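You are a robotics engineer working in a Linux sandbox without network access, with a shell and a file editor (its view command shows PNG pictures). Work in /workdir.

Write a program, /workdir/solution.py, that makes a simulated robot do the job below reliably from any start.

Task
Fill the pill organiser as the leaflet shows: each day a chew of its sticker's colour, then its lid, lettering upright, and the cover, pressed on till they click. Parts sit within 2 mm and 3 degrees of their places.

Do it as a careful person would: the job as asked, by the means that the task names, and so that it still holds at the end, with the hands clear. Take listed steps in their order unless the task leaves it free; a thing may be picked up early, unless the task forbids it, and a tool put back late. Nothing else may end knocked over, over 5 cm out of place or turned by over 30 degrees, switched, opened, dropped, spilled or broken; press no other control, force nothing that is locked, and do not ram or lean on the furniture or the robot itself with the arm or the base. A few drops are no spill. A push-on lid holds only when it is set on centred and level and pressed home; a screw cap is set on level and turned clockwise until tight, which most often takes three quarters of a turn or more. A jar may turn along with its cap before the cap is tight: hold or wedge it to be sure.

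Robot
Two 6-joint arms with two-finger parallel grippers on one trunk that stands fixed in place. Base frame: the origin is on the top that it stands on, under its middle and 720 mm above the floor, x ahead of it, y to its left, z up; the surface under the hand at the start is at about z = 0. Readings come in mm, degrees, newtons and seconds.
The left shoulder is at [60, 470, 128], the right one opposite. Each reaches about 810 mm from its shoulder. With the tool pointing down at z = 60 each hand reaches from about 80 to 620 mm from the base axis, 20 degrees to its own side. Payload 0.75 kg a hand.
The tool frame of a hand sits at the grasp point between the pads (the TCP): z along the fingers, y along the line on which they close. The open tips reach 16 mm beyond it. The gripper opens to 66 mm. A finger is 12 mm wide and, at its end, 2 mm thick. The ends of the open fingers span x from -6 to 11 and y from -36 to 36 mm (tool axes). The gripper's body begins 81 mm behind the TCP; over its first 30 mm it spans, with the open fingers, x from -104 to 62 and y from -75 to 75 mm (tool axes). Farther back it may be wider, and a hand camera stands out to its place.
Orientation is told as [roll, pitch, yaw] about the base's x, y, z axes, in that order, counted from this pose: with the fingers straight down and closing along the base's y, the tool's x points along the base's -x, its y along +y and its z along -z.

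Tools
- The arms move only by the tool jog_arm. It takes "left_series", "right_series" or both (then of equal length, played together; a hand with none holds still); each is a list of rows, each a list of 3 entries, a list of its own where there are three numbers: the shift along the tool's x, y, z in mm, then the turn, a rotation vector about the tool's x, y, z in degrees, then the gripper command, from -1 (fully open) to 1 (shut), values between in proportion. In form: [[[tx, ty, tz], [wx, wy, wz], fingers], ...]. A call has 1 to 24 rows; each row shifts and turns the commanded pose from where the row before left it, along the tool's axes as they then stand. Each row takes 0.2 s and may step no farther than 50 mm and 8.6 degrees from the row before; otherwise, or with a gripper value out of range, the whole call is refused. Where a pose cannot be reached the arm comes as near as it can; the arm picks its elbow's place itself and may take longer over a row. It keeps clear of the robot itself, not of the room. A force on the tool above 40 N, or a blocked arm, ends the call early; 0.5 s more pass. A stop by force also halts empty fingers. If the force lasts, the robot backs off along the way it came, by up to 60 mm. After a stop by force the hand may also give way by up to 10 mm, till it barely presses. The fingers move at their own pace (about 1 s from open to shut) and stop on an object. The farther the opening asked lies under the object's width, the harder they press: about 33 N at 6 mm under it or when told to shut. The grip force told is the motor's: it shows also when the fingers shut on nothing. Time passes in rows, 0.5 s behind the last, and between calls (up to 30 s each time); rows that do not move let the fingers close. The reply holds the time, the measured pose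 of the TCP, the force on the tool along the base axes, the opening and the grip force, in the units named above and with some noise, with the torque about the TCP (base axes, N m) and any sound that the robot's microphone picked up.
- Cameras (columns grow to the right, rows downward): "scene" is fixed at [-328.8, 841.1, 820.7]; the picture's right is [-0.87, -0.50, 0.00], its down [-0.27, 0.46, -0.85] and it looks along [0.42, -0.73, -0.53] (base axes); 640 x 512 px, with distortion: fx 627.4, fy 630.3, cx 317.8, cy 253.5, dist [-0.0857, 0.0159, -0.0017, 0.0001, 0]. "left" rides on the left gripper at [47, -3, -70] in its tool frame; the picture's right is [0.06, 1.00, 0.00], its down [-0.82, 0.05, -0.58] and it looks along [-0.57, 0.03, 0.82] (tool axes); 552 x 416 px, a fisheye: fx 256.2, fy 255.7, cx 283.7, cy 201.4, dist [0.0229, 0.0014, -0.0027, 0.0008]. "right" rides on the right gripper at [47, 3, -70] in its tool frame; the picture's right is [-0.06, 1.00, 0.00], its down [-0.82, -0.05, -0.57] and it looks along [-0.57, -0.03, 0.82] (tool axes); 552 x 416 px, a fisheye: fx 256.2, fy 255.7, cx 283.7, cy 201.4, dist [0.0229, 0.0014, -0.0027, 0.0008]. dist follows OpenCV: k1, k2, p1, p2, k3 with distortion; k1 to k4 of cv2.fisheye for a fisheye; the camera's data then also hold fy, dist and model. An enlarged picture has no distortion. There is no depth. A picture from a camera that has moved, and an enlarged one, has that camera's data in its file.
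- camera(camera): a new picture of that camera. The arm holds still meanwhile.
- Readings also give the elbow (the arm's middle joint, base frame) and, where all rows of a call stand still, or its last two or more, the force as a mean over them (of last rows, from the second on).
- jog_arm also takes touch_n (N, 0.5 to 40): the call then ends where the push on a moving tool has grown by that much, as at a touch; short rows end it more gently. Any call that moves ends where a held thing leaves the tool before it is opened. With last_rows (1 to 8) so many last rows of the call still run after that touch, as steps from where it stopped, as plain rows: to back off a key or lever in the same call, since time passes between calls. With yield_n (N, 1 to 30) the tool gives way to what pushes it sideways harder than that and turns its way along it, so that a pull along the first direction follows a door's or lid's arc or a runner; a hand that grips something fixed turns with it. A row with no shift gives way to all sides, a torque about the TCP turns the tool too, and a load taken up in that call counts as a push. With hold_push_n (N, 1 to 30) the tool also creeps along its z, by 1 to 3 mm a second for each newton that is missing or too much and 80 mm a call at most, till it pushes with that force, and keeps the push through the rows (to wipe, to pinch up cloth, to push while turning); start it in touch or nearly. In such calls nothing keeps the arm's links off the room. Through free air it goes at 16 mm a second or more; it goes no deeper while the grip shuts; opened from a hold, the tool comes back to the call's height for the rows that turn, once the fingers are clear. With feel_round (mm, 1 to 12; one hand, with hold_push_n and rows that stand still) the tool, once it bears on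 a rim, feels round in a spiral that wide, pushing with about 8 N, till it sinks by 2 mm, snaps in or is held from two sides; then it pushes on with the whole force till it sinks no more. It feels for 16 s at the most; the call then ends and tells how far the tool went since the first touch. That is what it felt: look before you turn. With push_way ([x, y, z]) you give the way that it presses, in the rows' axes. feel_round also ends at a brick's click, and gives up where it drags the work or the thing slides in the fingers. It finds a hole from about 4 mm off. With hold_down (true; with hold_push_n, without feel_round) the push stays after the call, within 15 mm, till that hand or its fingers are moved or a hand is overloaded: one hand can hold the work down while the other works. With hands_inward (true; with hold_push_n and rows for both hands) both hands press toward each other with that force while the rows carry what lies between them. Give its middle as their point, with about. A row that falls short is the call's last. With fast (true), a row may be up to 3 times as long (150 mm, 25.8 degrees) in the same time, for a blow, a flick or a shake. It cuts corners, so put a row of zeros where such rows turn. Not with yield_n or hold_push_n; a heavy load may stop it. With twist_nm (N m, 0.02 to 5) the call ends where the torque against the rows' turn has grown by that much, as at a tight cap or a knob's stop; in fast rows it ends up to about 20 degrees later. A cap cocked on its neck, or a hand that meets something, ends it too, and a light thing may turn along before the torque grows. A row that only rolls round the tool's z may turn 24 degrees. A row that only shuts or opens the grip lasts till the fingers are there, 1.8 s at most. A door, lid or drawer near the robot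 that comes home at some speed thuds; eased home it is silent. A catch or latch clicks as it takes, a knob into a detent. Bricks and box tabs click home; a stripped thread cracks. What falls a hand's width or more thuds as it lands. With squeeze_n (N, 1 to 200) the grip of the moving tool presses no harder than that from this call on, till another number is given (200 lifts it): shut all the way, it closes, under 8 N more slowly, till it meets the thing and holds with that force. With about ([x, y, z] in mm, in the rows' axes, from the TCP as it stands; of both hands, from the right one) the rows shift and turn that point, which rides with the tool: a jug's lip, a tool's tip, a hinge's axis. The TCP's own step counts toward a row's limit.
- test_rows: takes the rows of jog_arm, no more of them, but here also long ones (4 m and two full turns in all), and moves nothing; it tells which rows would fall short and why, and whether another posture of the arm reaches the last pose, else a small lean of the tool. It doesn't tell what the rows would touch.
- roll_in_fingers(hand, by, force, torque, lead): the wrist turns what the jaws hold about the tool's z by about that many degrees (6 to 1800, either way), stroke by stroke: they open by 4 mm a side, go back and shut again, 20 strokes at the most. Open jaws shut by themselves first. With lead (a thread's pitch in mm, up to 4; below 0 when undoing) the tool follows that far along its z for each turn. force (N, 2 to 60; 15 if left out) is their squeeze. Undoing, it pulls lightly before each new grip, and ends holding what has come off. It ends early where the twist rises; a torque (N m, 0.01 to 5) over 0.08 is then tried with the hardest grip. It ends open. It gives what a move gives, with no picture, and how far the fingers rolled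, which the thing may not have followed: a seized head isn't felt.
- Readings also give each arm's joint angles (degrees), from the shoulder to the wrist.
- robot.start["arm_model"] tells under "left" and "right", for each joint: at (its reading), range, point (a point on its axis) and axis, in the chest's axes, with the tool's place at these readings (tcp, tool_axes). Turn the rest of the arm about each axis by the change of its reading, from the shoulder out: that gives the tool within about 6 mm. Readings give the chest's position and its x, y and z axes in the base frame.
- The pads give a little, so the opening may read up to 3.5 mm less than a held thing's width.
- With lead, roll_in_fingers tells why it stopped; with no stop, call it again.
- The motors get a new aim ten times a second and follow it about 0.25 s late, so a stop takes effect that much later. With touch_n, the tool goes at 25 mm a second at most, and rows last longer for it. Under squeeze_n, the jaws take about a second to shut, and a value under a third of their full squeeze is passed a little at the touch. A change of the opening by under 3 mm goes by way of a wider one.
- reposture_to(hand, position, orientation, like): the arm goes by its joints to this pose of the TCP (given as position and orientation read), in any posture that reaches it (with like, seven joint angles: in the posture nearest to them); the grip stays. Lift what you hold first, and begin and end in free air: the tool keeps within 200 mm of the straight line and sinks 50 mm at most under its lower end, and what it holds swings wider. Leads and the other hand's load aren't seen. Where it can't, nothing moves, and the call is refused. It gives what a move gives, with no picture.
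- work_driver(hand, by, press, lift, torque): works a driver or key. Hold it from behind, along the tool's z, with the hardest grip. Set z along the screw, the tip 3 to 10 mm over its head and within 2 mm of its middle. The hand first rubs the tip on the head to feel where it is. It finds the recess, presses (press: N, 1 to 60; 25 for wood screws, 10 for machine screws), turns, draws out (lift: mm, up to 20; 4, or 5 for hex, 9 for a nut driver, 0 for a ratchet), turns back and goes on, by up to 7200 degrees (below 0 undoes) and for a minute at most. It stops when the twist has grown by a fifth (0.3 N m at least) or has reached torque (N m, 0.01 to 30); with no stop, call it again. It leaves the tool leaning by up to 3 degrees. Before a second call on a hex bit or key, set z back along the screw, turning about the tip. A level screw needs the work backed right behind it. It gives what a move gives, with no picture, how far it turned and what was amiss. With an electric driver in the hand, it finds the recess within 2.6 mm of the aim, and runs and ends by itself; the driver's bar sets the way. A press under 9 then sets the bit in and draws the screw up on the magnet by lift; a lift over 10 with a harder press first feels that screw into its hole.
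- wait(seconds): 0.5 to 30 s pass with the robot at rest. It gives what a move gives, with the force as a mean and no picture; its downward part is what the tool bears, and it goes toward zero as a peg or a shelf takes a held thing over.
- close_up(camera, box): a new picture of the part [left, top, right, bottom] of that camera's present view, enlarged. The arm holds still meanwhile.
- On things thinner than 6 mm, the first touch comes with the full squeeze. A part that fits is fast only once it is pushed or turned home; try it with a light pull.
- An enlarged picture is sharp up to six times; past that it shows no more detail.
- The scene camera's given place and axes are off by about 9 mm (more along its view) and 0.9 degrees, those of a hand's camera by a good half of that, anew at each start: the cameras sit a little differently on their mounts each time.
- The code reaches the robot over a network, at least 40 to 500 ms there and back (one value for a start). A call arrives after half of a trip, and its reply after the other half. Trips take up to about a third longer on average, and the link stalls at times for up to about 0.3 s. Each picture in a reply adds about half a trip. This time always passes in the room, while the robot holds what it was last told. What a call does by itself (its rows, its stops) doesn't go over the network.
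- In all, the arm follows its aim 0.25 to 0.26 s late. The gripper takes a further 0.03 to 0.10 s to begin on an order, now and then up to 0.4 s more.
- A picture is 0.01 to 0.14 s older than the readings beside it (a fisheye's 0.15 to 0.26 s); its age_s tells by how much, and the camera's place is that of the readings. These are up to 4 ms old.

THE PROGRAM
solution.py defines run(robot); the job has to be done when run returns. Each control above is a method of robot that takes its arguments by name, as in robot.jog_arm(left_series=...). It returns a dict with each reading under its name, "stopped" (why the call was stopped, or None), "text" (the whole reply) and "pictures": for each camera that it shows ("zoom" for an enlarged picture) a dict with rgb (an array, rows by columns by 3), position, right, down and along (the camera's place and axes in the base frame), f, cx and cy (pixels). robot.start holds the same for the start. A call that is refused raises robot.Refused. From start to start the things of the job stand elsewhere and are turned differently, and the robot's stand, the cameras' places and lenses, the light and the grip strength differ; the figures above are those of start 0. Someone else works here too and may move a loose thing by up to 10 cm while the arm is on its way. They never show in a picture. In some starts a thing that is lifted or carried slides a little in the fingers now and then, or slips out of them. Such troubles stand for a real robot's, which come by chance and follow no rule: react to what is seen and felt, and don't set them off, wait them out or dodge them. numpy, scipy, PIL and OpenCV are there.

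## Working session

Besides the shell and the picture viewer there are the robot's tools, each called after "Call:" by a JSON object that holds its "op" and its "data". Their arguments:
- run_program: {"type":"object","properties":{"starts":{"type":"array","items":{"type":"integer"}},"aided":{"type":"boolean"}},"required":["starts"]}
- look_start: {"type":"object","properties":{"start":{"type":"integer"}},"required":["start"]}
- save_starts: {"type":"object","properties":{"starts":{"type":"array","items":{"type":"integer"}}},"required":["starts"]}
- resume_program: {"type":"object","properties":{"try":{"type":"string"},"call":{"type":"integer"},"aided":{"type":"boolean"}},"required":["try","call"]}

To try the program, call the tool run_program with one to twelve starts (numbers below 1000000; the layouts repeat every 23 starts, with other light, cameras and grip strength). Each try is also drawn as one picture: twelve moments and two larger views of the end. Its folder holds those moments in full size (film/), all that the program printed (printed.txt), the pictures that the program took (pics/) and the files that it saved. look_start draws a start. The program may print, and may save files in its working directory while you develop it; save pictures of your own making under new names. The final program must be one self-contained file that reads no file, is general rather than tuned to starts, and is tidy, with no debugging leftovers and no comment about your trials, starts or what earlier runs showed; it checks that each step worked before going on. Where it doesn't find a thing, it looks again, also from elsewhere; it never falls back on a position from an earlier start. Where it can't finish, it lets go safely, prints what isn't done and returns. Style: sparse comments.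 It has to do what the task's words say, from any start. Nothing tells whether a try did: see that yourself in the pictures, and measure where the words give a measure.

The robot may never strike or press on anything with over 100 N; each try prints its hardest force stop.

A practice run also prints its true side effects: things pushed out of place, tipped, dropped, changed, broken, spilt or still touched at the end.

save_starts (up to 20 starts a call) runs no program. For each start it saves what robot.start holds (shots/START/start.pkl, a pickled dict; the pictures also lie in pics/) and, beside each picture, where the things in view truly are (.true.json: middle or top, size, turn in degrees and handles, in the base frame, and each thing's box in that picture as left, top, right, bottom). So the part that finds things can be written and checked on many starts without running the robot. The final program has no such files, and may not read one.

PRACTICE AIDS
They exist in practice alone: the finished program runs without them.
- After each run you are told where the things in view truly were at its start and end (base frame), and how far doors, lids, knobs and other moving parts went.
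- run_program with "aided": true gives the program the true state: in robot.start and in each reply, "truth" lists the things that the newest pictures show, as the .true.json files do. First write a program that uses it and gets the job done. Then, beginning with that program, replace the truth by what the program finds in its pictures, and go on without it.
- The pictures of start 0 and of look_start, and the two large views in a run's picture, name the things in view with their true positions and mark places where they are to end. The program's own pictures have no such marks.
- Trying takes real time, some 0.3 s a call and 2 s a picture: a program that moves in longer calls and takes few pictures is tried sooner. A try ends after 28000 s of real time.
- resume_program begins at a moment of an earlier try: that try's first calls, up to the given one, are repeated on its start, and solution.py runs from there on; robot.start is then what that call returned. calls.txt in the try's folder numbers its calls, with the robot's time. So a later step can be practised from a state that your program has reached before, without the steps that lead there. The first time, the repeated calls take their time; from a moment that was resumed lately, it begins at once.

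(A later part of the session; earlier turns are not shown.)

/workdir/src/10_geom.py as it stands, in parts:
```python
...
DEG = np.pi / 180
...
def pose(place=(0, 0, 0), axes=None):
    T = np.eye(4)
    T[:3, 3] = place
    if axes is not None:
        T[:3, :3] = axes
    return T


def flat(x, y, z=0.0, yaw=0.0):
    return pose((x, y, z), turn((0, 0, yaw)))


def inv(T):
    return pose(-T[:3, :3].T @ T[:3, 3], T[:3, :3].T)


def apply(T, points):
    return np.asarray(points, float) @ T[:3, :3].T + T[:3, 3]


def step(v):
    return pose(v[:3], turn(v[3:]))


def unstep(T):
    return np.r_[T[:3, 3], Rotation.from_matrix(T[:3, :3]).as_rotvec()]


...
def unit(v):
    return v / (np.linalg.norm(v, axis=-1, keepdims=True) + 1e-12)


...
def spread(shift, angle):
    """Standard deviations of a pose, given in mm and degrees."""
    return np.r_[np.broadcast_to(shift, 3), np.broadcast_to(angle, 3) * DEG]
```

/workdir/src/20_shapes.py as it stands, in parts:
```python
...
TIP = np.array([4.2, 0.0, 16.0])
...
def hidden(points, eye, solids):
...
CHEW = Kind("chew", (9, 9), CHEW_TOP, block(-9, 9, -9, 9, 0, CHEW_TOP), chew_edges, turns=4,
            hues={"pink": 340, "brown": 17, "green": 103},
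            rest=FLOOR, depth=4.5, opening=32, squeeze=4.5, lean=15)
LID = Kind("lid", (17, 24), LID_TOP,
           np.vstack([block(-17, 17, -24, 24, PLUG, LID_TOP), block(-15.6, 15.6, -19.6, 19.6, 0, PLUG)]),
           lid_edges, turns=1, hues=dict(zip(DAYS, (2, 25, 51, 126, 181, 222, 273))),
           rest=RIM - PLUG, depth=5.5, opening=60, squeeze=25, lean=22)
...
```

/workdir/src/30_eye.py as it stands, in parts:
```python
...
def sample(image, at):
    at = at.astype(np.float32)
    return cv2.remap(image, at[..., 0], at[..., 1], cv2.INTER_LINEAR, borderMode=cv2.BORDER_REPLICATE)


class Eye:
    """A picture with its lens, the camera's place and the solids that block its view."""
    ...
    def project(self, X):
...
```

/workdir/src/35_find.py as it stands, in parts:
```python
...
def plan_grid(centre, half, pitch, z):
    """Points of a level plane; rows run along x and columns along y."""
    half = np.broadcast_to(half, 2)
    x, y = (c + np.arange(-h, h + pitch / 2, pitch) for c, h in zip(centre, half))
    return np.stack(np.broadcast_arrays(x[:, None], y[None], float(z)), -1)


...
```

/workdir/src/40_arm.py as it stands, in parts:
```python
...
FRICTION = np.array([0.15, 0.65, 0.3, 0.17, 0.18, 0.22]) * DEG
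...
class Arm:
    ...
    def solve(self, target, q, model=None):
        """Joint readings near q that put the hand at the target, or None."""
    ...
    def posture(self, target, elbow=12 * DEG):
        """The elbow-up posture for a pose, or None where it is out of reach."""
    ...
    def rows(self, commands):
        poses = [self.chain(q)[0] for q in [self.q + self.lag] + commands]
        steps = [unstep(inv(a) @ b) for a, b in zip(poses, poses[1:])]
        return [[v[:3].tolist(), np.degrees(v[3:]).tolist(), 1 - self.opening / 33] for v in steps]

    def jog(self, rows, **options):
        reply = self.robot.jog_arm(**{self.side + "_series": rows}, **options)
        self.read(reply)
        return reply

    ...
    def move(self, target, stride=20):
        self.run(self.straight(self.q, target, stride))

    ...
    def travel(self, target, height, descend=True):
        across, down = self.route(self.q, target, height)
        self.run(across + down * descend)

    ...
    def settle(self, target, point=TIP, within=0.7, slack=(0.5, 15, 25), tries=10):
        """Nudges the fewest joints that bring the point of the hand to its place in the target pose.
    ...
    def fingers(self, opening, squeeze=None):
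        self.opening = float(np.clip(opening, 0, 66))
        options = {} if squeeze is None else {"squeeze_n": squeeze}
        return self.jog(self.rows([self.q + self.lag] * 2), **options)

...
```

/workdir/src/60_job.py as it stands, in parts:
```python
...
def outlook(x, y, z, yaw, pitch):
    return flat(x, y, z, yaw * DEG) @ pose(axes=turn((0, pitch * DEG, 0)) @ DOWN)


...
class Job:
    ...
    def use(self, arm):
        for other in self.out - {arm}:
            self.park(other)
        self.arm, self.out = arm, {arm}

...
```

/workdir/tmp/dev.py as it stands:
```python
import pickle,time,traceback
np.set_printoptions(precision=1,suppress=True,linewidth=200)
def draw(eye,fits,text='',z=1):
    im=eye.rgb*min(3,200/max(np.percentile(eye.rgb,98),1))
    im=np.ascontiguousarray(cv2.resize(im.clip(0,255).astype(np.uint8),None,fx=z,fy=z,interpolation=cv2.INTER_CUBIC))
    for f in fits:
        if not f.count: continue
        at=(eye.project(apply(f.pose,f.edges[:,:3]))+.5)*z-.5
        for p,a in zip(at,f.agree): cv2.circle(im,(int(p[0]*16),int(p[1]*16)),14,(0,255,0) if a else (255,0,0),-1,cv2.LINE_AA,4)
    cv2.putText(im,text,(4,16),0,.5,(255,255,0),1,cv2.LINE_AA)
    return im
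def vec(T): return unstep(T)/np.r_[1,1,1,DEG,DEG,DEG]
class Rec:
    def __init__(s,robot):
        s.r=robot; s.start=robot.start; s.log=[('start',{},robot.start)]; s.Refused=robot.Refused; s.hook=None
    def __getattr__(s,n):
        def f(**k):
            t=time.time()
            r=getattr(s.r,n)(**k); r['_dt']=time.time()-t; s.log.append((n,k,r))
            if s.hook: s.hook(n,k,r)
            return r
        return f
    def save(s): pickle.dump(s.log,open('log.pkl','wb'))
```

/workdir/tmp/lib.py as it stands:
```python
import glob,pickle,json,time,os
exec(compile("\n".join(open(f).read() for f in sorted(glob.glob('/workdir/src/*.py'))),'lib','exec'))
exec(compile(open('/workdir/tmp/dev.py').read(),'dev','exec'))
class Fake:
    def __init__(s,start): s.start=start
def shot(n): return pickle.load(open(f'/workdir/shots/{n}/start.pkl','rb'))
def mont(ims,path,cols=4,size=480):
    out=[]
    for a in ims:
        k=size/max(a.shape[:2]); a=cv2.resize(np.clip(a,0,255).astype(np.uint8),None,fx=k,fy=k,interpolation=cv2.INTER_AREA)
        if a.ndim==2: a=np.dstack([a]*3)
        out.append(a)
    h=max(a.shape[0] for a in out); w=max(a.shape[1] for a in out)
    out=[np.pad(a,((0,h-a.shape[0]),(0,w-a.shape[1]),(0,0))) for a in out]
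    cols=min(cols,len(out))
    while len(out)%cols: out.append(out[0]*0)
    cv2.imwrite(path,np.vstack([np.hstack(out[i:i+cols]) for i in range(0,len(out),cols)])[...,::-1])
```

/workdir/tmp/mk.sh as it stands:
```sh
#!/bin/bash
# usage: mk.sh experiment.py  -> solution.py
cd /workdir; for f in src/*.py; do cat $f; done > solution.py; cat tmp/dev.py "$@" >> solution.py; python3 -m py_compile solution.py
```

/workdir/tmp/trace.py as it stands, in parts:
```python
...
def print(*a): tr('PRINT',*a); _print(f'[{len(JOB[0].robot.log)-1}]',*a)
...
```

View /workdir/tmp/a.png

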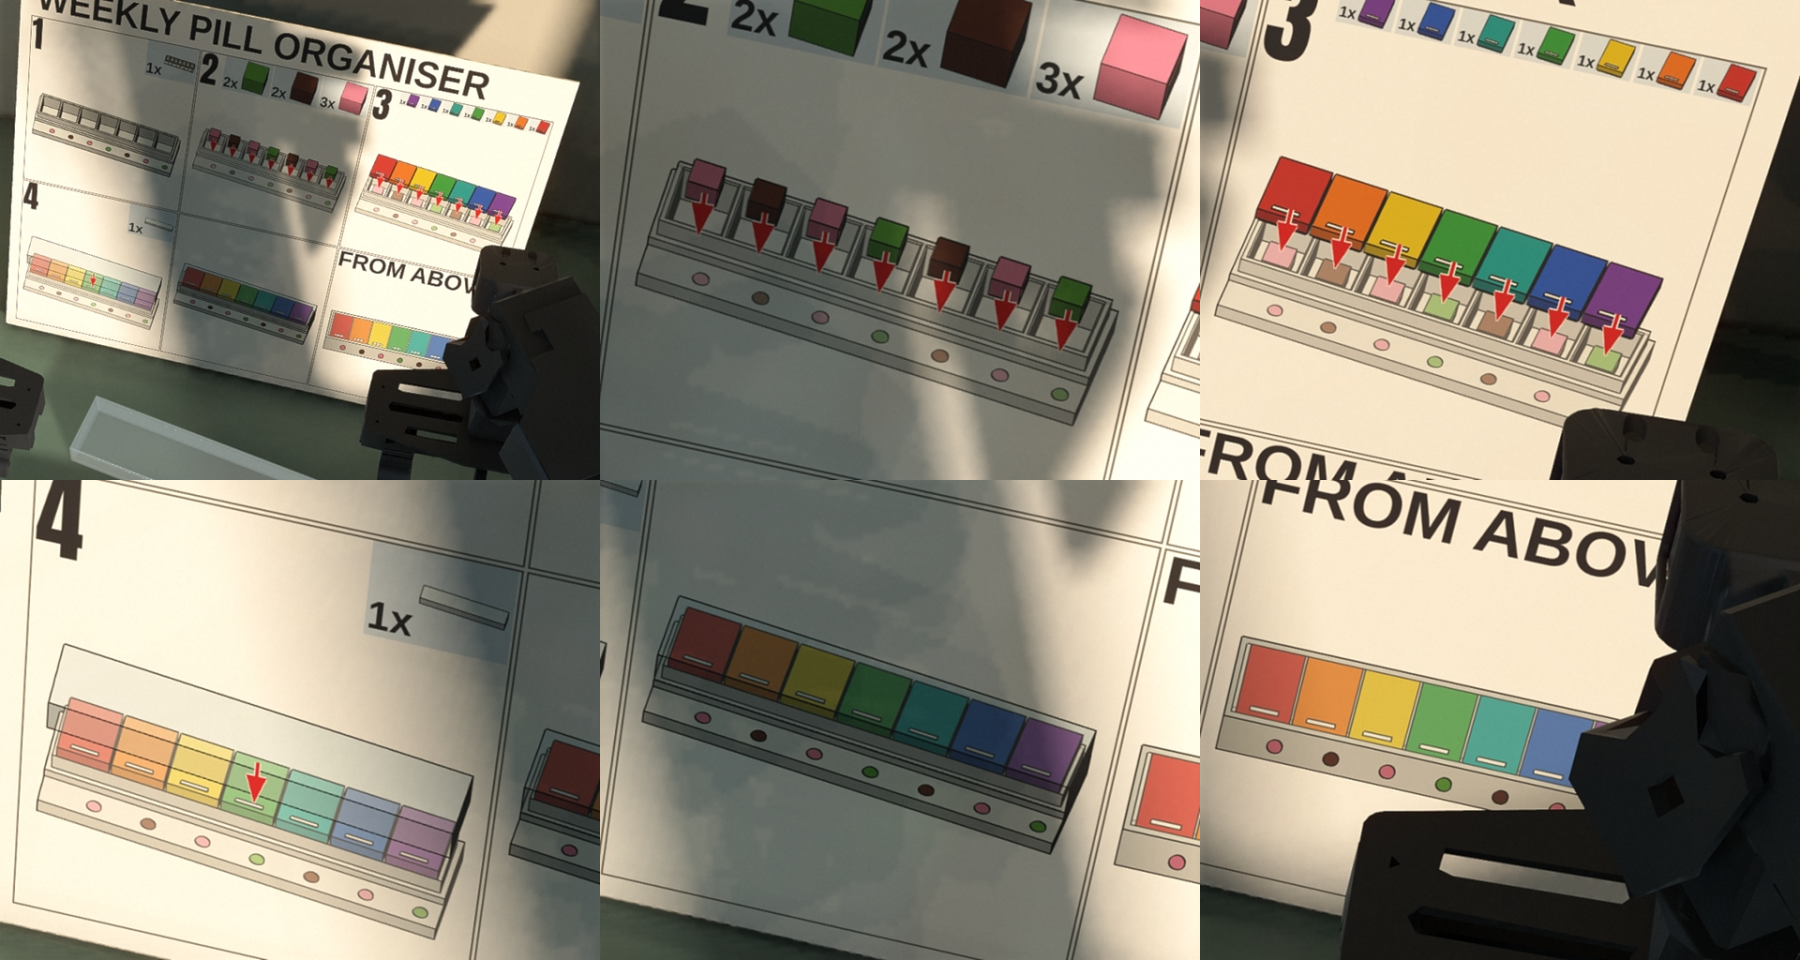

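```bash
cd /workdir && cat >> src/30_eye.py <<'E'
class Lettering:
    """The print on a part's top, kept from a clear view to find the part again where its outline is hidden."""

    def __init__(self, eye, kind, place):
        self.top, self.pitch = kind.top, kind.half.min() / 36
        self.grid = plan_grid((0, 0), np.round(0.7 * kind.half), self.pitch, kind.top)
        self.marks = self.read(eye, place, self.grid)

    def read(self, eye, place, grid):
        pale = np.log(sample(eye.rgb, eye.project(apply(place, grid))).min(2) + 15)
        return pale - cv2.GaussianBlur(pale, (0, 0), 5)

    def match(self, eye, guess, sigma, reach):
        """The part's pose in the camera's frame, and how alike the print looks there."""
        wide = plan_grid((0, 0), self.grid[-1, -1, :2] + reach, self.pitch, self.top)
        about, marks = pose((0, 0, self.top)), unit(self.marks.ravel() - self.marks.mean())
        starts = []
        for yaw in np.arange(-2, 3) * sigma[5]:
            turned = flat(0, 0, 0, yaw)
            likeness = cv2.matchTemplate(self.read(eye, guess @ turned, wide), self.marks, cv2.TM_CCOEFF_NORMED)
            shift = wide[np.unravel_index(likeness.argmax(), likeness.shape)] - self.grid[0, 0]
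            starts.append((likeness.max(), unstep(turned @ pose(shift))))
        v, prior = max(starts, key=lambda start: start[0])[1], np.diag(1 / np.square(sigma))

        def seen(v):
            found = self.read(eye, guess @ about @ step(v) @ inv(about), self.grid).ravel()
            return unit(found - found.mean())

        for _ in range(8):
            miss = marks - seen(v)
            slope = np.stack([(seen(v + d) - seen(v - d)) / (2 * d.max()) for d in np.diag(spread(0.1, 0.6))], 1)
            weight = 150 / (miss @ miss + 0.01)
            v = v + np.linalg.solve(weight * slope.T @ slope + prior, weight * slope.T @ miss - prior @ v)
        return guess @ about @ step(v) @ inv(about), marks @ seen(v)


E
cat > tmp/t23.py <<'E'
exec(open('/workdir/tmp/lib.py').read())
import sys
kind=dict(chew=CHEW,lid=LID)[sys.argv[1]]
for r in sys.argv[2:]:
    E=pickle.load(open(f'runs/{r}/eyes.pkl','rb')); L=None; lastheld=None
    for e in E:
        eye=Eye(e['picture']); eye.rgb/=e['white']; p=e['part']
        if p and p[0]!=kind.name: L=None; continue
        if p and not p[4] and e['org'] is None: L=Lettering(eye,kind,p[3]); name=p[1]; first=(e['n'],p[3]); lastheld=None; continue
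        if L is None or e['org'] is None or eye.model: continue
        if p and p[4]:
            T,c=L.match(eye,p[2],spread((2,1,2),(1,3,1)),4); lastheld=T
            print(e['n'],name,'held: edge',vec(inv(p[2])@p[3]),'text',vec(inv(p[2])@T),round(c,2),end=' ')
        elif p:
            T,c=L.match(eye,p[2],spread((3,3,.3),(.5,.5,4)),5); print('\n      final: edge',vec(inv(p[2])@p[3]),'text',vec(inv(p[2])@T),round(c,2)); L=None
        elif lastheld is not None:
            T,c=L.match(eye,lastheld,spread((2,1,2),(1,3,1)),4); print('cell',vec(inv(lastheld)@T),round(c,2),end='')
E
python3 tmp/t23.py chew 016_start0 016_start1 016_start12 | sed 's/  */ /g'
```

```text
41 pink held: edge [0.2 0. 0.3 0.1 0. 0.3] text [-0.1 0. 0.4 0.2 0.9 0.1] 0.97 cell [-0.2 -0. 0.3 -0.1 0.1 -0.1] 0.95
 final: edge [ 0. -0.1 0.9 -0.1 -0.1 0.4] text [ 0.2 -0.2 0.4 0.1 -0.4 0. ] 0.96
64 brown held: edge [-0.5 0. 1.7 -0.1 -0.7 0.1] text [-0.3 -0. 1. -0.5 0.2 0.5] 0.99 cell [ 0.1 0.1 0.2 0.2 -0.7 0.1] 0.95
 final: edge [ 0. 1.6 -0.3 -0. 0. -0.9] text [-0.4 1.3 0.3 -0. -0.2 -0.5] 0.97
107 pink held: edge [ 0.7 -0.1 -0.5 -0.3 -0.5 0.1] text [ 0.1 -0.1 -0.6 -0.7 2. -0. ] 0.9 cell [-0.6 -0.1 0.6 -0.5 1.2 -0. ] 0.86
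 final: edge [ 0.5 0.6 -0.5 -0.1 0. 0. ] text [ 0.1 0.4 0.6 -0.1 -0.5 -0.2] 0.96
130 green held: edge [-0.4 0.2 1.9 -0.1 0.9 -0.1] text [-0.8 -0.1 2.8 -0. 0.3 0.3] 0.98 cell [-0.4 0.1 0.7 0.4 0.2 0.2] 0.94
 final: edge [ 1.3 -0.3 -0.4 -0.1 -0. -1.3] text [ 0.8 -0.5 0.4 0.1 -0.1 -1.1] 0.96
164 brown held: edge [ 0.9 -0.1 1.8 -0.1 -2.2 -0.1] text [-0.2 -0. 3.1 0.3 -0.1 0.1] 0.97 cell [-0.5 0.2 1.2 0.4 0.3 -0.1] 0.94
 final: edge [-1.8 -0.3 -0.1 -0.2 -0. 5.3] text [-2.6 -0.5 0.6 0. -0.3 0.2] 0.95
192 pink held: edge [-0.1 0. 0.8 -0.1 -1.1 0. ] text [-0.5 0. 1. -0.1 0.5 0. ] 0.96 cell [-0.2 -0.1 0.4 -0.3 0. -0. ] 0.93
 final: edge [-0.4 -0.1 -0.5 -0.1 0. -0.4] text [-0.9 -0.3 0.8 -0.2 -0.5 -0. ] 0.96
234 green held: edge [ 0.4 0. 1.9 0.2 -1.9 -0.3] text [ 0.1 -0.1 1.8 0. 0.1 -0.7] 0.98 cell [-0.9 0.1 1.4 0.2 0.6 -0. ] 0.95
 final: edge [ 3. 0.8 -0.5 -0.1 -0. -0.8] text [ 2.5 0.5 0.7 -0.1 -0.5 -1.7] 0.96
51 pink held: edge [ 0. 0.2 0.1 0.6 -0. -0.1] text [-0.5 0.1 0.7 0.3 -0.8 -0.1] 0.94 cell [ 0.5 0. -0.1 0.1 -1.9 -0.1] 0.88
 final: edge [ 0.3 -0.9 -0.2 -0. 0. 1. ] text [-0.2 -1.1 0.3 -0. -0.4 1.5] 0.92
77 brown held: edge [-0.4 0.2 -3.4 0. -0.8 0.1] text [-1.8 0.1 -0.8 0.1 0.4 0.5] 0.94 cell [-0.6 0. 1.6 0.1 -0.7 -0.1] 0.91
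 final: edge [-1.5 -1.8 -0.6 -0. 0. -1. ] text [-1.7 -2. 0.6 0.1 -0.2 0.5] 0.94
113 pink held: edge [ 0.2 0.2 -1.5 0.3 -1.3 -0.4] text [-0.3 0.2 -0. 0.5 0.7 -0.4] 0.91 cell [-0.5 0. 0.7 0.1 0.6 0.5] 0.86
 final: edge [ 1.3 -0.3 -0.1 0.1 -0. 0.1] text [ 1.1 -0.3 0.5 -0.1 -0.4 0.4] 0.93
135 green held: edge [-0.7 0.4 1. 0.2 -0.4 0.1] text [-1.1 0.2 1.8 0.6 -0.6 0.4] 0.95 cell [-0.4 0.2 -0.7 0.2 5.2 0. ] 0.69
 final: edge [-1.4 -0.4 0.4 -0. 0. -0.5] text [-0.8 -0.1 0.1 0. -0.3 -0.4] 0.94
191 brown held: edge [ 2.4 0.1 -0.1 0.1 -0.8 0.1] text [ 0.4 -0. 3.2 -0.1 0.2 0.1] 0.94 cell [-1.2 0.1 1.7 0.2 0.8 0.3] 0.91
 final: edge [-2. -0.6 -0.7 0. 0. -2.2] text [-2. -0.6 0.3 -0.1 -0.3 -2.3] 0.93
216 pink held: edge [ 0.8 -0.1 3.3 -0. -0.9 -0.3] text [-0.1 -0.1 5.3 -0.1 -1.3 0.2] 0.94 cell [ 0.5 -0. 0.1 -0. -2. -0.1] 0.91
 final: edge [-0.1 -0.5 -0.7 -0. -0. -0. ] text [-0.6 -0.4 0.4 -0.1 -0.3 0.8] 0.93
276 green held: edge [-0.1 -0.1 -0.1 -0.3 -1.6 0.1] text [-0.6 0. 1.1 -0.8 -0.6 -0.4] 0.96 cell [-0.3 -0.1 0.7 -0.4 -0.2 -0.1] 0.91
 final: edge [-0. -1.7 0.5 -0.1 -0. -0.3] text [ 0.5 -1.6 0.7 -0.1 -0.5 -1. ] 0.92
43 pink held: edge [ 2.8 0. 1.9 -0.2 0.2 0.3] text [ 3.4 0. 1.6 -0.3 -1.8 0.2] 0.94 cell [-0.1 0. 0.2 0. -0.2 -0.1] 0.93
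 final: edge [ 0.1 0.5 -0.2 -0.1 -0. -0.3] text [-0.2 0.3 0.5 -0. -0.4 -0.4] 0.97
71 brown held: edge [ 0.2 -0. -0.5 0.5 -0.4 -0.3] text [-0.2 0.2 0.6 0.6 -0.4 0.2] 0.98 cell [-0. 0. 0.3 -0. -0.4 -0. ] 0.95
 final: edge [-1.6 -0.6 0.4 0.1 -0. -0.8] text [-1.5 -0.4 0.8 0.1 -0. -0.1] 0.96
95 pink held: edge [-0.2 0. 1.6 -0.2 0.4 0.1] text [-0.4 0.1 2. 0. 0.4 0.4] 0.95 cell [-0. 0.1 1.4 0.3 1.8 0.1] 0.86
 final: edge [ 1.3 -0.6 -0.3 -0.1 0.1 1.4] text [ 1.1 -0.9 0.4 0.1 -0.3 1.5] 0.95
122 green held: edge [ 0.1 0.2 -0.4 0. 0.3 -0.1] text [-0.6 0.1 0.2 0.1 0.8 -0.7] 0.98 cell [ 0.2 0. 0. 0. -1. 0. ] 0.95
 final: edge [ 0.1 0. -0.1 -0.1 0. -0.1] text [-0.3 -0.2 0.3 0. -0.3 -0.7] 0.96
146 brown held: edge [ 0.1 0. 3.3 -0. -2.4 -0.3] text [ 0.7 -0.1 2.3 -0.4 -1. -0.1] 0.97 cell [-1. 0.2 1.5 0.5 1.1 0.2] 0.95
 final: edge [-1. 0.8 0.4 -0. 0. 0.8] text [-0.6 0.6 0.4 -0.1 -0.3 0.7] 0.95
```

```bash
cd /workdir && python3 - <<'E'
exec(open('/workdir/tmp/lib.py').read())
mont([cv2.imread(f'runs/016_start0/o{n:04d}.jpg')[...,::-1] for n in (236,240)],'tmp/a.png',2,900)
E
```

```text
(no output)
```

View /workdir/tmp/a.png

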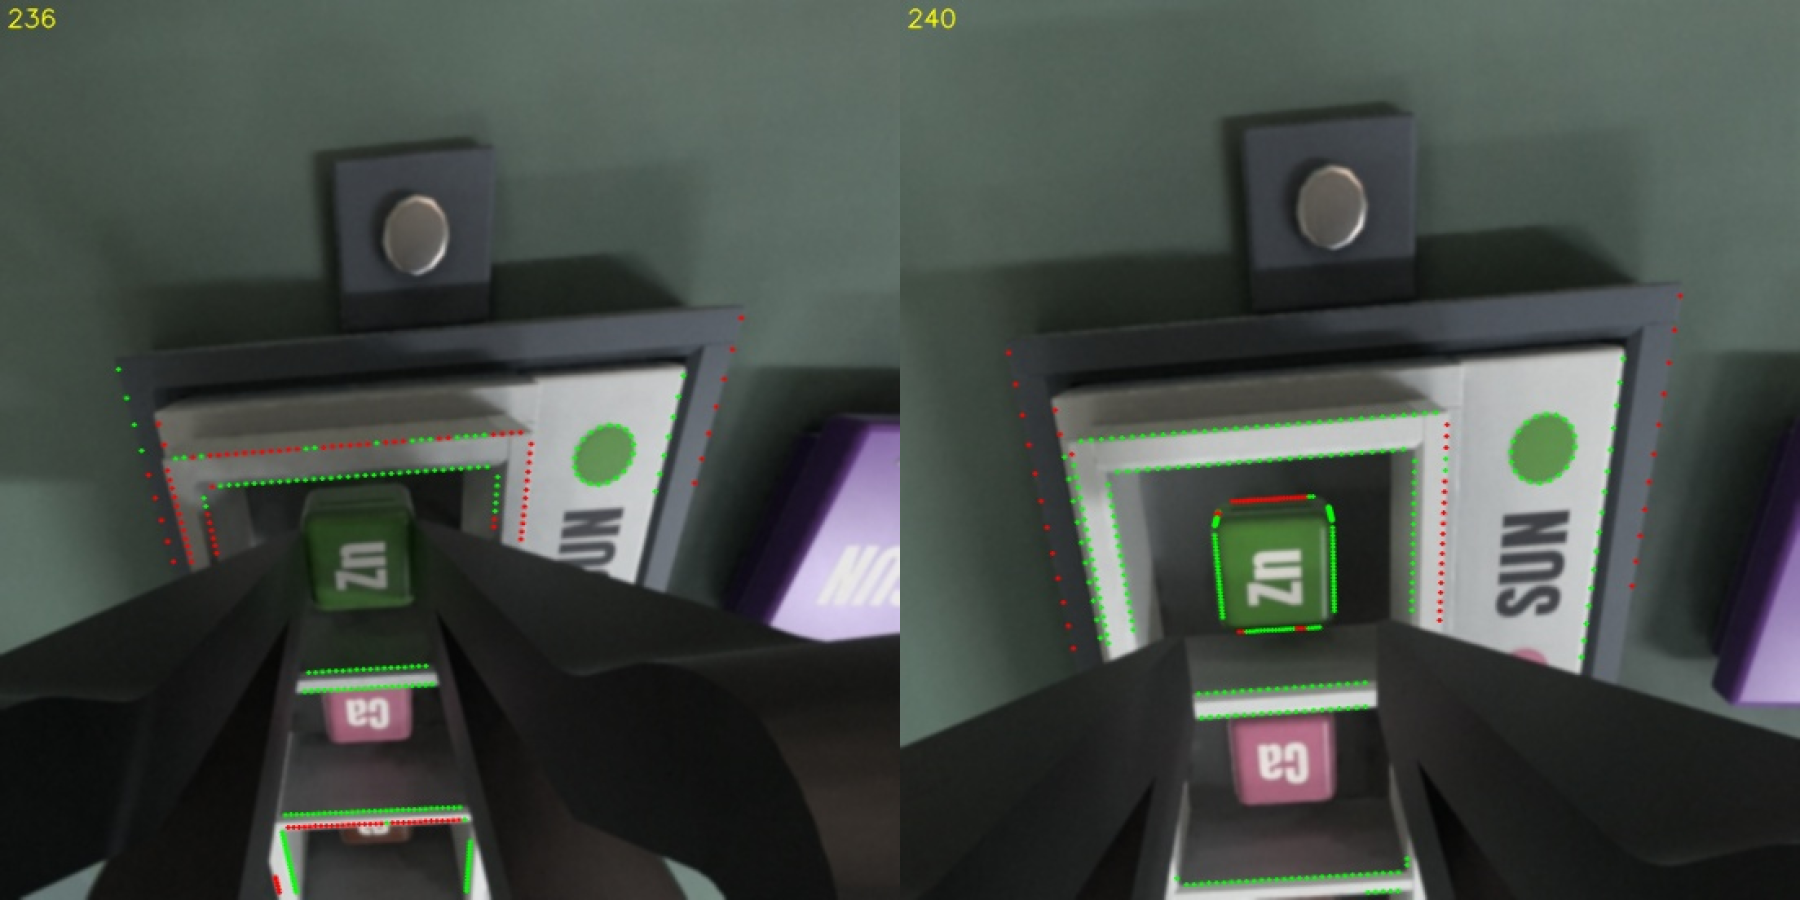

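```bash
cd /workdir && python3 - <<'E'
s=open('src/30_eye.py').read()
s=s[:s.index('class Lettering')]+'''class Lettering:
    """The print on a part's top, kept from a clear view to find the part again where its outline is hidden."""

    def __init__(self, eye, kind, place):
        self.top, self.pitch = kind.top, kind.half.min() / 36
        self.grid = plan_grid((0, 0), np.round(0.68 * kind.half), self.pitch, kind.top)
        self.marks = self.read(eye, place, self.grid)
        # Light and blur differ between pictures, so any mix of these counts as the same print.
        x, y, marks = self.grid[..., 0], self.grid[..., 1], self.marks
        forms = [marks, cv2.GaussianBlur(marks, (0, 0), 1), cv2.GaussianBlur(marks, (0, 0), 2), marks ** 2]
        shades = [x ** 0, x, y, x * x, x * y, y * y]
        self.shades = np.linalg.qr(np.reshape(shades, (6, -1)).T)[0]
        self.forms = np.linalg.qr(np.reshape(shades + forms + [marks * x, marks * y], (12, -1)).T)[0]

    @staticmethod
    def read(eye, place, grid):
        return sample(eye.rgb, eye.project(apply(place, grid))).min(2)

    def match(self, eye, guess, sigma, reach):
        """The part's pose in the camera's frame, and how alike the print looks there."""
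        wide = plan_grid((0, 0), self.grid[-1, -1, :2] + reach, self.pitch, self.top)
        about, starts = pose((0, 0, self.top)), []
        for yaw in np.arange(-2, 3) * sigma[5]:
            turned = flat(0, 0, 0, yaw)
            likeness = cv2.matchTemplate(self.read(eye, guess @ turned, wide), self.marks, cv2.TM_CCOEFF_NORMED)
            shift = wide[np.unravel_index(likeness.argmax(), likeness.shape)] - self.grid[0, 0]
            starts.append((likeness.max(), unstep(turned @ pose(shift))))
        v, prior = max(starts, key=lambda start: start[0])[1], np.diag(1 / np.square(sigma))

        def unlike(v):
            found = self.read(eye, guess @ about @ step(v) @ inv(about), self.grid).ravel()
            found = unit(found - self.shades @ (found @ self.shades))
            return found - self.forms @ (found @ self.forms)

        for _ in range(8):
            miss = unlike(v)
            slope = np.stack([(unlike(v + d) - unlike(v - d)) / (2 * d.max()) for d in np.diag(spread(0.1, 0.6))], 1)
            weight = 150 / (miss @ miss + 0.005)
            v = v - np.linalg.solve(weight * slope.T @ slope + prior, weight * slope.T @ miss + prior @ v)
        return guess @ about @ step(v) @ inv(about), 1 - miss @ miss


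'''
open('src/30_eye.py','w').write(s)
E
sed -i 's/spread((3,3,.3),(.5,.5,4))/spread((3,3,3),(.5,.5,4))/' tmp/t23.py; python3 tmp/t23.py chew 016_start0 016_start1 016_start12 | sed 's/  */ /g'
```

```text
41 pink held: edge [0.2 0. 0.3 0.1 0. 0.3] text [ 0.2 0.2 -0.1 0.7 0.9 0.2] 0.98 cell [ 0. -0. -0.1 -0.2 0.1 0. ] 0.98
 final: edge [ 0. -0.1 0.9 -0.1 -0.1 0.4] text [-0.1 -0.2 0.7 -0.2 0.3 0.1] 0.99
64 brown held: edge [-0.5 0. 1.7 -0.1 -0.7 0.1] text [-0. 0. 0.6 -0.3 -0.1 0.5] 1.0 cell [-0.1 0.1 0.2 0.2 -0.1 0.1] 0.99
 final: edge [ 0. 1.6 -0.3 -0. 0. -0.9] text [-0.2 1.3 -0.8 -0.2 0. -0.5] 1.0
107 pink held: edge [ 0.7 -0.1 -0.5 -0.3 -0.5 0.1] text [ 0.5 -0.1 -1. -0.5 1.3 0.1] 0.87 cell [-0.6 -0.1 0.5 -0.3 1.3 -0. ] 0.85
 final: edge [ 0.5 0.6 -0.5 -0.1 0. 0. ] text [-0. 0.3 0.7 -0.3 0.1 -0.3] 1.0
130 green held: edge [-0.4 0.2 1.9 -0.1 0.9 -0.1] text [-0.5 -0.3 2.3 -0.5 0.5 0.2] 0.99 cell [-0.1 0.2 0.1 0.9 0.4 0.5] 0.99
 final: edge [ 1.3 -0.3 -0.4 -0.1 -0. -1.3] text [ 0.9 -0.6 -0.9 -0.2 1.2 -1.1] 1.0
164 brown held: edge [ 0.9 -0.1 1.8 -0.1 -2.2 -0.1] text [ 0.2 0.1 2.2 0.8 -0.6 0.4] 0.94 cell [-0.2 0.1 -0.4 0.6 1.2 -0.1] 0.92
 final: edge [-1.8 -0.3 -0.1 -0.2 -0. 5.3] text [-2.4 -0.5 -1. 0.1 -0. 0.1] 0.99
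192 pink held: edge [-0.1 0. 0.8 -0.1 -1.1 0. ] text [-0.3 0.2 0.5 0.7 0.8 0.1] 0.97 cell [-0.2 0.1 0.2 0.3 0.6 0.2] 0.96
 final: edge [-0.4 -0.1 -0.5 -0.1 0. -0.4] text [-1.1 -0.3 0.9 -0.6 0.1 0. ] 1.0
234 green held: edge [ 0.4 0. 1.9 0.2 -1.9 -0.3] text [ 0.7 -0.2 1.1 -0.6 -0.6 -0.7] 0.99 cell [-0.4 0.1 0.6 0.3 0.7 0.1] 0.99
 final: edge [ 3. 0.8 -0.5 -0.1 -0. -0.8] text [ 2.5 0.5 0.1 -0.1 0.1 -1.7] 1.0
51 pink held: edge [ 0. 0.2 0.1 0.6 -0. -0.1] text [ 0.6 0.1 -0.8 0.1 -2.4 0.2] 0.92 cell [-1. -0.2 1.8 -0.4 0.8 0.2] 0.93
 final: edge [ 0.3 -0.9 -0.2 -0. 0. 1. ] text [-0.8 -1.1 1.6 -0. 0.2 1.4] 0.94
77 brown held: edge [-0.4 0.2 -3.4 0. -0.8 0.1] text [-0.5 0. -2.9 -0.5 -0.5 0.1] 0.97 cell [-0.1 0. 0.4 0.1 -0.3 -0.1] 0.96
 final: edge [-1.5 -1.8 -0.6 -0. 0. -1. ] text [-1. -1.9 -2. -0. 0. 0.3] 0.99
113 pink held: edge [ 0.2 0.2 -1.5 0.3 -1.3 -0.4] text [ 0.3 0.3 -0.8 0.9 0.4 -0.2] 0.86 cell [ 0.9 0.1 -0.8 0.8 -2. 0.8] 0.83
 final: edge [ 1.3 -0.3 -0.1 0.1 -0. 0.1] text [ 1. -0.3 0.5 -0.1 -0.3 0.5] 0.97
135 green held: edge [-0.7 0.4 1. 0.2 -0.4 0.1] text [-0.5 0.2 1. 0.5 -0.2 0.4] 0.96 cell [-0.6 0.2 -0.8 0.3 6.3 -0. ] 0.55
 final: edge [-1.4 -0.4 0.4 -0. 0. -0.5] text [-0.2 -0.1 -1.4 -0.1 0.7 -0.3] 0.97
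191 brown held: edge [ 2.4 0.1 -0.1 0.1 -0.8 0.1] text [ 0.6 -0. 2.7 -0.2 0.4 0. ] 0.93 cell [-1.1 0.1 1.2 0.2 1.8 -0.1] 0.91
 final: edge [-2. -0.6 -0.7 0. 0. -2.2] text [-2.2 -0.5 0.2 0.1 0.4 -2.3] 0.95
216 pink held: edge [ 0.8 -0.1 3.3 -0. -0.9 -0.3] text [ 0.4 0.1 4.3 0.6 -2. 0.8] 0.9 cell [ 0.3 0.1 0. 0.5 -1.4 0. ] 0.9
 final: edge [-0.1 -0.5 -0.7 -0. -0. -0. ] text [-0.9 -0.4 1.3 0. 0.3 0.8] 0.94
276 green held: edge [-0.1 -0.1 -0.1 -0.3 -1.6 0.1] text [-0.7 0.2 1.1 -0.4 -0.2 -0.3] 0.95 cell [-0. -0. 0.5 -0.2 -0.6 -0.3] 0.93
 final: edge [-0. -1.7 0.5 -0.1 -0. -0.3] text [ 0.1 -1.6 1.5 -0.2 0.1 -1. ] 0.98
43 pink held: edge [ 2.8 0. 1.9 -0.2 0.2 0.3] text [ 4.2 0. 0.8 -0.4 -3.2 0.3] 0.93 cell [-0.3 -0. 0.4 -0.2 0.3 -0.2] 0.93
 final: edge [ 0.1 0.5 -0.2 -0.1 -0. -0.3] text [-0.2 0.3 0.3 -0.2 -0.1 -0.4] 0.99
71 brown held: edge [ 0.2 -0. -0.5 0.5 -0.4 -0.3] text [ 0.3 0.1 -0. 0. -1. 0. ] 0.99 cell [-0.1 -0. 0.1 -0.1 0.2 -0. ] 0.99
 final: edge [-1.6 -0.6 0.4 0.1 -0. -0.8] text [-1.2 -0.4 -0.7 -0.1 0.4 -0.2] 0.99
95 pink held: edge [-0.2 0. 1.6 -0.2 0.4 0.1] text [-0.4 0. 2.1 -0.3 0.3 0.4] 0.93 cell [ 0.6 -0.1 1.2 -0.5 -0.3 0.4] 0.82
 final: edge [ 1.3 -0.6 -0.3 -0.1 0.1 1.4] text [ 0.7 -0.9 1.6 -0.1 0. 1.9] 0.94
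122 green held: edge [ 0.1 0.2 -0.4 0. 0.3 -0.1] text [-0.3 -0. -0.7 -0.1 1. -0.6] 0.95 cell [ 0.2 -0. -0.2 -0.2 -0.4 -0. ] 0.95
 final: edge [ 0.1 0. -0.1 -0.1 0. -0.1] text [-0. -0.2 -1.1 -0.1 0.6 -0.4] 0.98
146 brown held: edge [ 0.1 0. 3.3 -0. -2.4 -0.3] text [ 1.1 -0.2 1.7 -0.7 -1. -0.2] 0.99 cell [-0.4 0.3 0.5 1.1 0.4 0.3] 0.99
 final: edge [-1. 0.8 0.4 -0. 0. 0.8] text [-0.1 0.5 -1.5 -0.3 0. 0.6] 0.99
```

```bash
cd /workdir && cat > tmp/e6.py <<'E'
def run(robot):
    R=Rec(robot); job=Job(R); rng=np.random.default_rng(1); res={}
    _rows=Arm.rows
    def follow(self,path,**o):
        if len(path)>1 or MODE[0]=='A': return _follow(self,path,**o)
        q=path[0]; start=self.q; going=np.abs(q-start)>0.015*DEG
        lead=np.where(going,np.sign(q-start)*self.friction,self.lag); last=np.where(going,q,start)
        keep={'B':1,'C':.5,'D':0}[MODE[0]]
        commands=[last+lead]*3+([last+keep*lead]*2 if keep<1 else [])
        flipped=(lead*self.lag<0)&going
        reply=self.jog(self.rows(commands))
        short=np.clip((last-self.q)*np.sign(lead),-.3*DEG,.3*DEG)
        self.friction=np.clip(self.friction+.15*short*(flipped|going&(keep<1)),.4*FRICTION,1.6*FRICTION)
        slid=(self.q-start)*np.sign(lead)>.1*DEG; lag=commands[-1]-self.q
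        self.lag=np.where(slid,np.sign(lead)*self.friction*keep,np.clip(lag,-self.friction,self.friction))
        return reply
    _follow=Arm.follow; Arm.follow=follow; MODE=['A']
    for arm,spots in zip(job.arms,([(330,-190,90),(330,-50,90)],[(330,20,-90),(330,-50,90)])):
        job.use(arm)
        for x,y,yaw in spots:
            T=outlook(x,y,90,yaw,0); arm.opening=17; arm.travel(T,100)
            for mode in 'ABCD'*2:
                MODE[0]=mode; arm.opening=17
                T2=pose((*rng.normal(0,2,2),0))@T; arm.move(pose((*rng.normal(0,2,2),20))@T2); arm.move(T2,7); n=len(R.log)
                s=arm.settle(T2,TIP,.6,(.3,8,20),12); n=len(R.log)-n
                if n==0: continue
                h=apply(arm.hand,TIP); arm.fingers(20.5); d=apply(arm.hand,TIP)-h; e=apply(arm.hand,TIP)-apply(T2,TIP)
                res.setdefault(mode,[]).append((n,s,np.hypot(*d[:2]),abs(d[2]),np.hypot(*e[:2])))
    np.set_printoptions(precision=2)
    for m,v in res.items(): print(m,len(v),np.mean(v,0),np.max(v,0))
    R.save()
E
tmp/mk.sh tmp/e6.py
```

```text
(no output)
```

Call:
{"op": "run_program", "data": {"starts": [1,12,0], "aided": true}}

```text
start 1: the program crashed; ended at 319 s after 175 calls; force stops 0; side effects: none; picture: runs/018_start1/film.png
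truly, at the start (base frame, mm): calcium chew middle [414.0, 141.0, 7.0], turned 129.0 degrees; iron chew middle [479.0, 79.0, 7.0], turned -35.0 degrees; calcium chew middle [250.0, 106.0, 7.0], turned 116.0 degrees; zinc chew middle [328.0, 137.0, 7.0], turned -13.0 degrees; iron chew middle [298.0, 89.0, 7.0], turned 137.0 degrees; calcium chew middle [164.0, 64.0, 7.0], turned -97.0 degrees; zinc chew middle [284.0, 249.0, 7.0], turned -161.0 degrees; monday lid middle [516.0, -401.0, 8.0], turned 30.0 degrees; tuesday lid middle [203.0, -277.0, 8.0], turned 90.0 degrees; wednesday lid middle [403.0, -488.0, 8.0], turned -127.0 degrees; thursday lid middle [366.0, -322.0, 8.0], turned 23.0 degrees; friday lid middle [122.0, -92.0, 8.0], turned -55.0 degrees; saturday lid middle [264.0, -370.0, 8.0], turned -128.0 degrees; sunday lid middle [187.0, -446.0, 8.0], turned -122.0 degrees; organiser cover middle [463.0, -138.0, 13.0], turned -82.0 degrees; pill organiser middle [318.0, -90.0, 20.0], turned -90.0 degrees
truly, at the end (base frame, mm): calcium chew middle [414.0, 141.0, 7.0], turned 129.0 degrees; iron chew middle [479.0, 79.0, 7.0], turned -35.0 degrees; calcium chew middle [250.0, 106.0, 7.0], turned 116.0 degrees; zinc chew middle [328.0, 137.0, 7.0], turned -13.0 degrees; iron chew middle [298.0, 89.0, 7.0], turned 137.0 degrees; calcium chew middle [164.0, 64.0, 7.0], turned -97.0 degrees; zinc chew middle [284.0, 249.0, 7.0], turned -161.0 degrees; monday lid middle [516.0, -401.0, 8.0], turned 30.0 degrees; tuesday lid middle [203.0, -277.0, 8.0], turned 90.0 degrees; wednesday lid middle [403.0, -488.0, 8.0], turned -127.0 degrees; thursday lid middle [366.0, -322.0, 8.0], turned 23.0 degrees; friday lid middle [122.0, -92.0, 8.0], turned -55.0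 degrees; saturday lid middle [264.0, -370.0, 8.0], turned -128.0 degrees; sunday lid middle [187.0, -446.0, 8.0], turned -122.0 degrees; organiser cover middle [463.0, -138.0, 13.0], turned -82.0 degrees; pill organiser middle [318.0, -90.0, 20.0], turned -90.0 degrees
Traceback (most recent call last):
  File "solution.py", line 1489, in run
    T=outlook(x,y,90,yaw,0); arm.opening=17; arm.travel(T,100)
                                             ~~~~~~~~~~^^^^^^^
  File "solution.py", line 880, in travel
    across, down = self.route(self.q, target, height)
                   ~~~~~~~~~~^^^^^^^^^^^^^^^^^^^^^^^^
  File "solution.py", line 861, in route
    raise Trouble(f"the {self.side} arm does not reach")
<run_path>.Trouble: the left arm does not reach

start 12: the program crashed; ended at 249 s after 169 calls; force stops 0; side effects: none; picture: runs/018_start12/film.png
truly, at the start (base frame, mm): calcium chew middle [485.0, -35.0, 7.0], turned -35.0 degrees; iron chew middle [231.0, -191.0, 7.0], turned -112.0 degrees; calcium chew middle [479.0, 150.0, 7.0], turned 156.0 degrees; zinc chew middle [259.0, 152.0, 7.0], turned 116.0 degrees; iron chew middle [392.0, 125.0, 7.0], turned 86.0 degrees; calcium chew middle [186.0, 159.0, 7.0], turned -52.0 degrees; zinc chew middle [178.0, -117.0, 7.0], turned -145.0 degrees; monday lid middle [354.0, -439.0, 8.0], turned 15.0 degrees; tuesday lid middle [193.0, -461.0, 8.0], turned -69.0 degrees; wednesday lid middle [48.0, -275.0, 8.0], turned -40.0 degrees; thursday lid middle [195.0, -369.0, 8.0], turned 37.0 degrees; friday lid middle [411.0, -392.0, 8.0], turned -1.0 degrees; saturday lid middle [395.0, -305.0, 8.0], turned -14.0 degrees; sunday lid middle [164.0, -258.0, 8.0], turned -28.0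 degrees; organiser cover middle [424.0, -82.0, 13.0], turned -90.0 degrees; pill organiser middle [318.0, -90.0, 20.0], turned -90.0 degrees
truly, at the end (base frame, mm): calcium chew middle [485.0, -35.0, 7.0], turned -35.0 degrees; iron chew middle [231.0, -191.0, 7.0], turned -112.0 degrees; calcium chew middle [479.0, 150.0, 7.0], turned 156.0 degrees; zinc chew middle [259.0, 152.0, 7.0], turned 116.0 degrees; iron chew middle [392.0, 125.0, 7.0], turned 86.0 degrees; calcium chew middle [186.0, 159.0, 7.0], turned -52.0 degrees; zinc chew middle [178.0, -117.0, 7.0], turned -145.0 degrees; monday lid middle [354.0, -439.0, 8.0], turned 15.0 degrees; tuesday lid middle [193.0, -461.0, 8.0], turned -69.0 degrees; wednesday lid middle [48.0, -275.0, 8.0], turned -40.0 degrees; thursday lid middle [195.0, -369.0, 8.0], turned 37.0 degrees; friday lid middle [411.0, -392.0, 8.0], turned -1.0 degrees; saturday lid middle [395.0, -305.0, 8.0], turned -14.0 degrees; sunday lid middle [164.0, -258.0, 8.0], turned -28.0 degrees; organiser cover middle [424.0, -82.0, 13.0], turned -90.0 degrees; pill organiser middle [318.0, -90.0, 20.0], turned -90.0 degrees
Traceback (most recent call last):
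  File "solution.py", line 1489, in run
    T=outlook(x,y,90,yaw,0); arm.opening=17; arm.travel(T,100)
                                             ~~~~~~~~~~^^^^^^^
  File "solution.py", line 880, in travel
    across, down = self.route(self.q, target, height)
                   ~~~~~~~~~~^^^^^^^^^^^^^^^^^^^^^^^^
  File "solution.py", line 861, in route
    raise Trouble(f"the {self.side} arm does not reach")
<run_path>.Trouble: the left arm does not reach

start 0: the program crashed; ended at 216 s after 144 calls; force stops 0; side effects: none; picture: runs/018_start0/film.png
truly, at the start (base frame, mm): calcium chew middle [345.0, 181.0, 7.0], turned -69.0 degrees; iron chew middle [140.0, 135.0, 7.0], turned -126.0 degrees; calcium chew middle [183.0, -38.0, 7.0], turned -140.0 degrees; zinc chew middle [352.0, 103.0, 7.0], turned -167.0 degrees; iron chew middle [348.0, 287.0, 7.0], turned -123.0 degrees; calcium chew middle [226.0, 66.0, 7.0], turned 55.0 degrees; zinc chew middle [80.0, -60.0, 7.0], turned -177.0 degrees; monday lid middle [256.0, -294.0, 8.0], turned 91.0 degrees; tuesday lid middle [434.0, -341.0, 8.0], turned -75.0 degrees; wednesday lid middle [562.0, -345.0, 8.0], turned 71.0 degrees; thursday lid middle [157.0, -145.0, 8.0], turned 151.0 degrees; friday lid middle [350.0, -343.0, 8.0], turned 74.0 degrees; saturday lid middle [256.0, -513.0, 8.0], turned 51.0 degrees; sunday lid middle [232.0, -186.0, 8.0], turned -5.0 degrees; organiser cover middle [452.0, -57.0, 13.0], turned -78.0 degrees; pill organiser middle [318.0, -90.0, 20.0], turned -90.0 degrees
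truly, at the end (base frame, mm): calcium chew middle [345.0, 181.0, 7.0], turned -69.0 degrees; iron chew middle [140.0, 135.0, 7.0], turned -126.0 degrees; calcium chew middle [183.0, -38.0, 7.0], turned -140.0 degrees; zinc chew middle [352.0, 103.0, 7.0], turned -167.0 degrees; iron chew middle [348.0, 287.0, 7.0], turned -123.0 degrees; calcium chew middle [226.0, 66.0, 7.0], turned 55.0 degrees; zinc chew middle [80.0, -60.0, 7.0], turned -177.0 degrees; monday lid middle [256.0, -294.0, 8.0], turned 91.0 degrees; tuesday lid middle [434.0, -341.0, 8.0], turned -75.0 degrees; wednesday lid middle [562.0, -345.0, 8.0], turned 71.0 degrees; thursday lid middle [157.0, -145.0, 8.0], turned 151.0 degrees; friday lid middle [350.0, -343.0, 8.0], turned 74.0 degrees; saturday lid middle [256.0, -513.0, 8.0], turned 51.0 degrees; sunday lid middle [232.0, -186.0, 8.0], turned -5.0 degrees; organiser cover middle [452.0, -57.0, 13.0], turned -78.0 degrees; pill organiser middle [318.0, -90.0, 20.0], turned -90.0 degrees
Traceback (most recent call last):
  File "solution.py", line 1489, in run
    T=outlook(x,y,90,yaw,0); arm.opening=17; arm.travel(T,100)
                                             ~~~~~~~~~~^^^^^^^
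  File "solution.py", line 880, in travel
    across, down = self.route(self.q, target, height)
                   ~~~~~~~~~~^^^^^^^^^^^^^^^^^^^^^^^^
  File "solution.py", line 861, in route
    raise Trouble(f"the {self.side} arm does not reach")
<run_path>.Trouble: the left arm does not reach
```

```bash
cd /workdir && sed -i 's/\[(330,20,-90),(330,-50,90)\])):/[(330,20,-90),(320,0,90)])):/; s/^        for x,y,yaw in spots:/        for x,y,yaw in [s for s in spots if arm.posture(outlook(s[0],s[1],115,s[2],0)) is not None]:/' tmp/e6.py && tmp/mk.sh tmp/e6.py && python3 - <<'E'
exec(open('/workdir/tmp/lib.py').read())
for s,sp in (('right',[(330,-190,90),(330,-50,90)]),('left',[(330,20,-90),(320,0,90)])):
    a=Arm(Fake(shot(1)),s)
    for x,y,w in sp: print(s,[ (lambda q:None if q is None else int(q[2]/DEG))(a.posture(outlook(x,y,z,w,0))) for z in(90,115)])
E
```

```text
right [103, 100]
right [71, 67]
left [61, 57]
left [55, 51]
```

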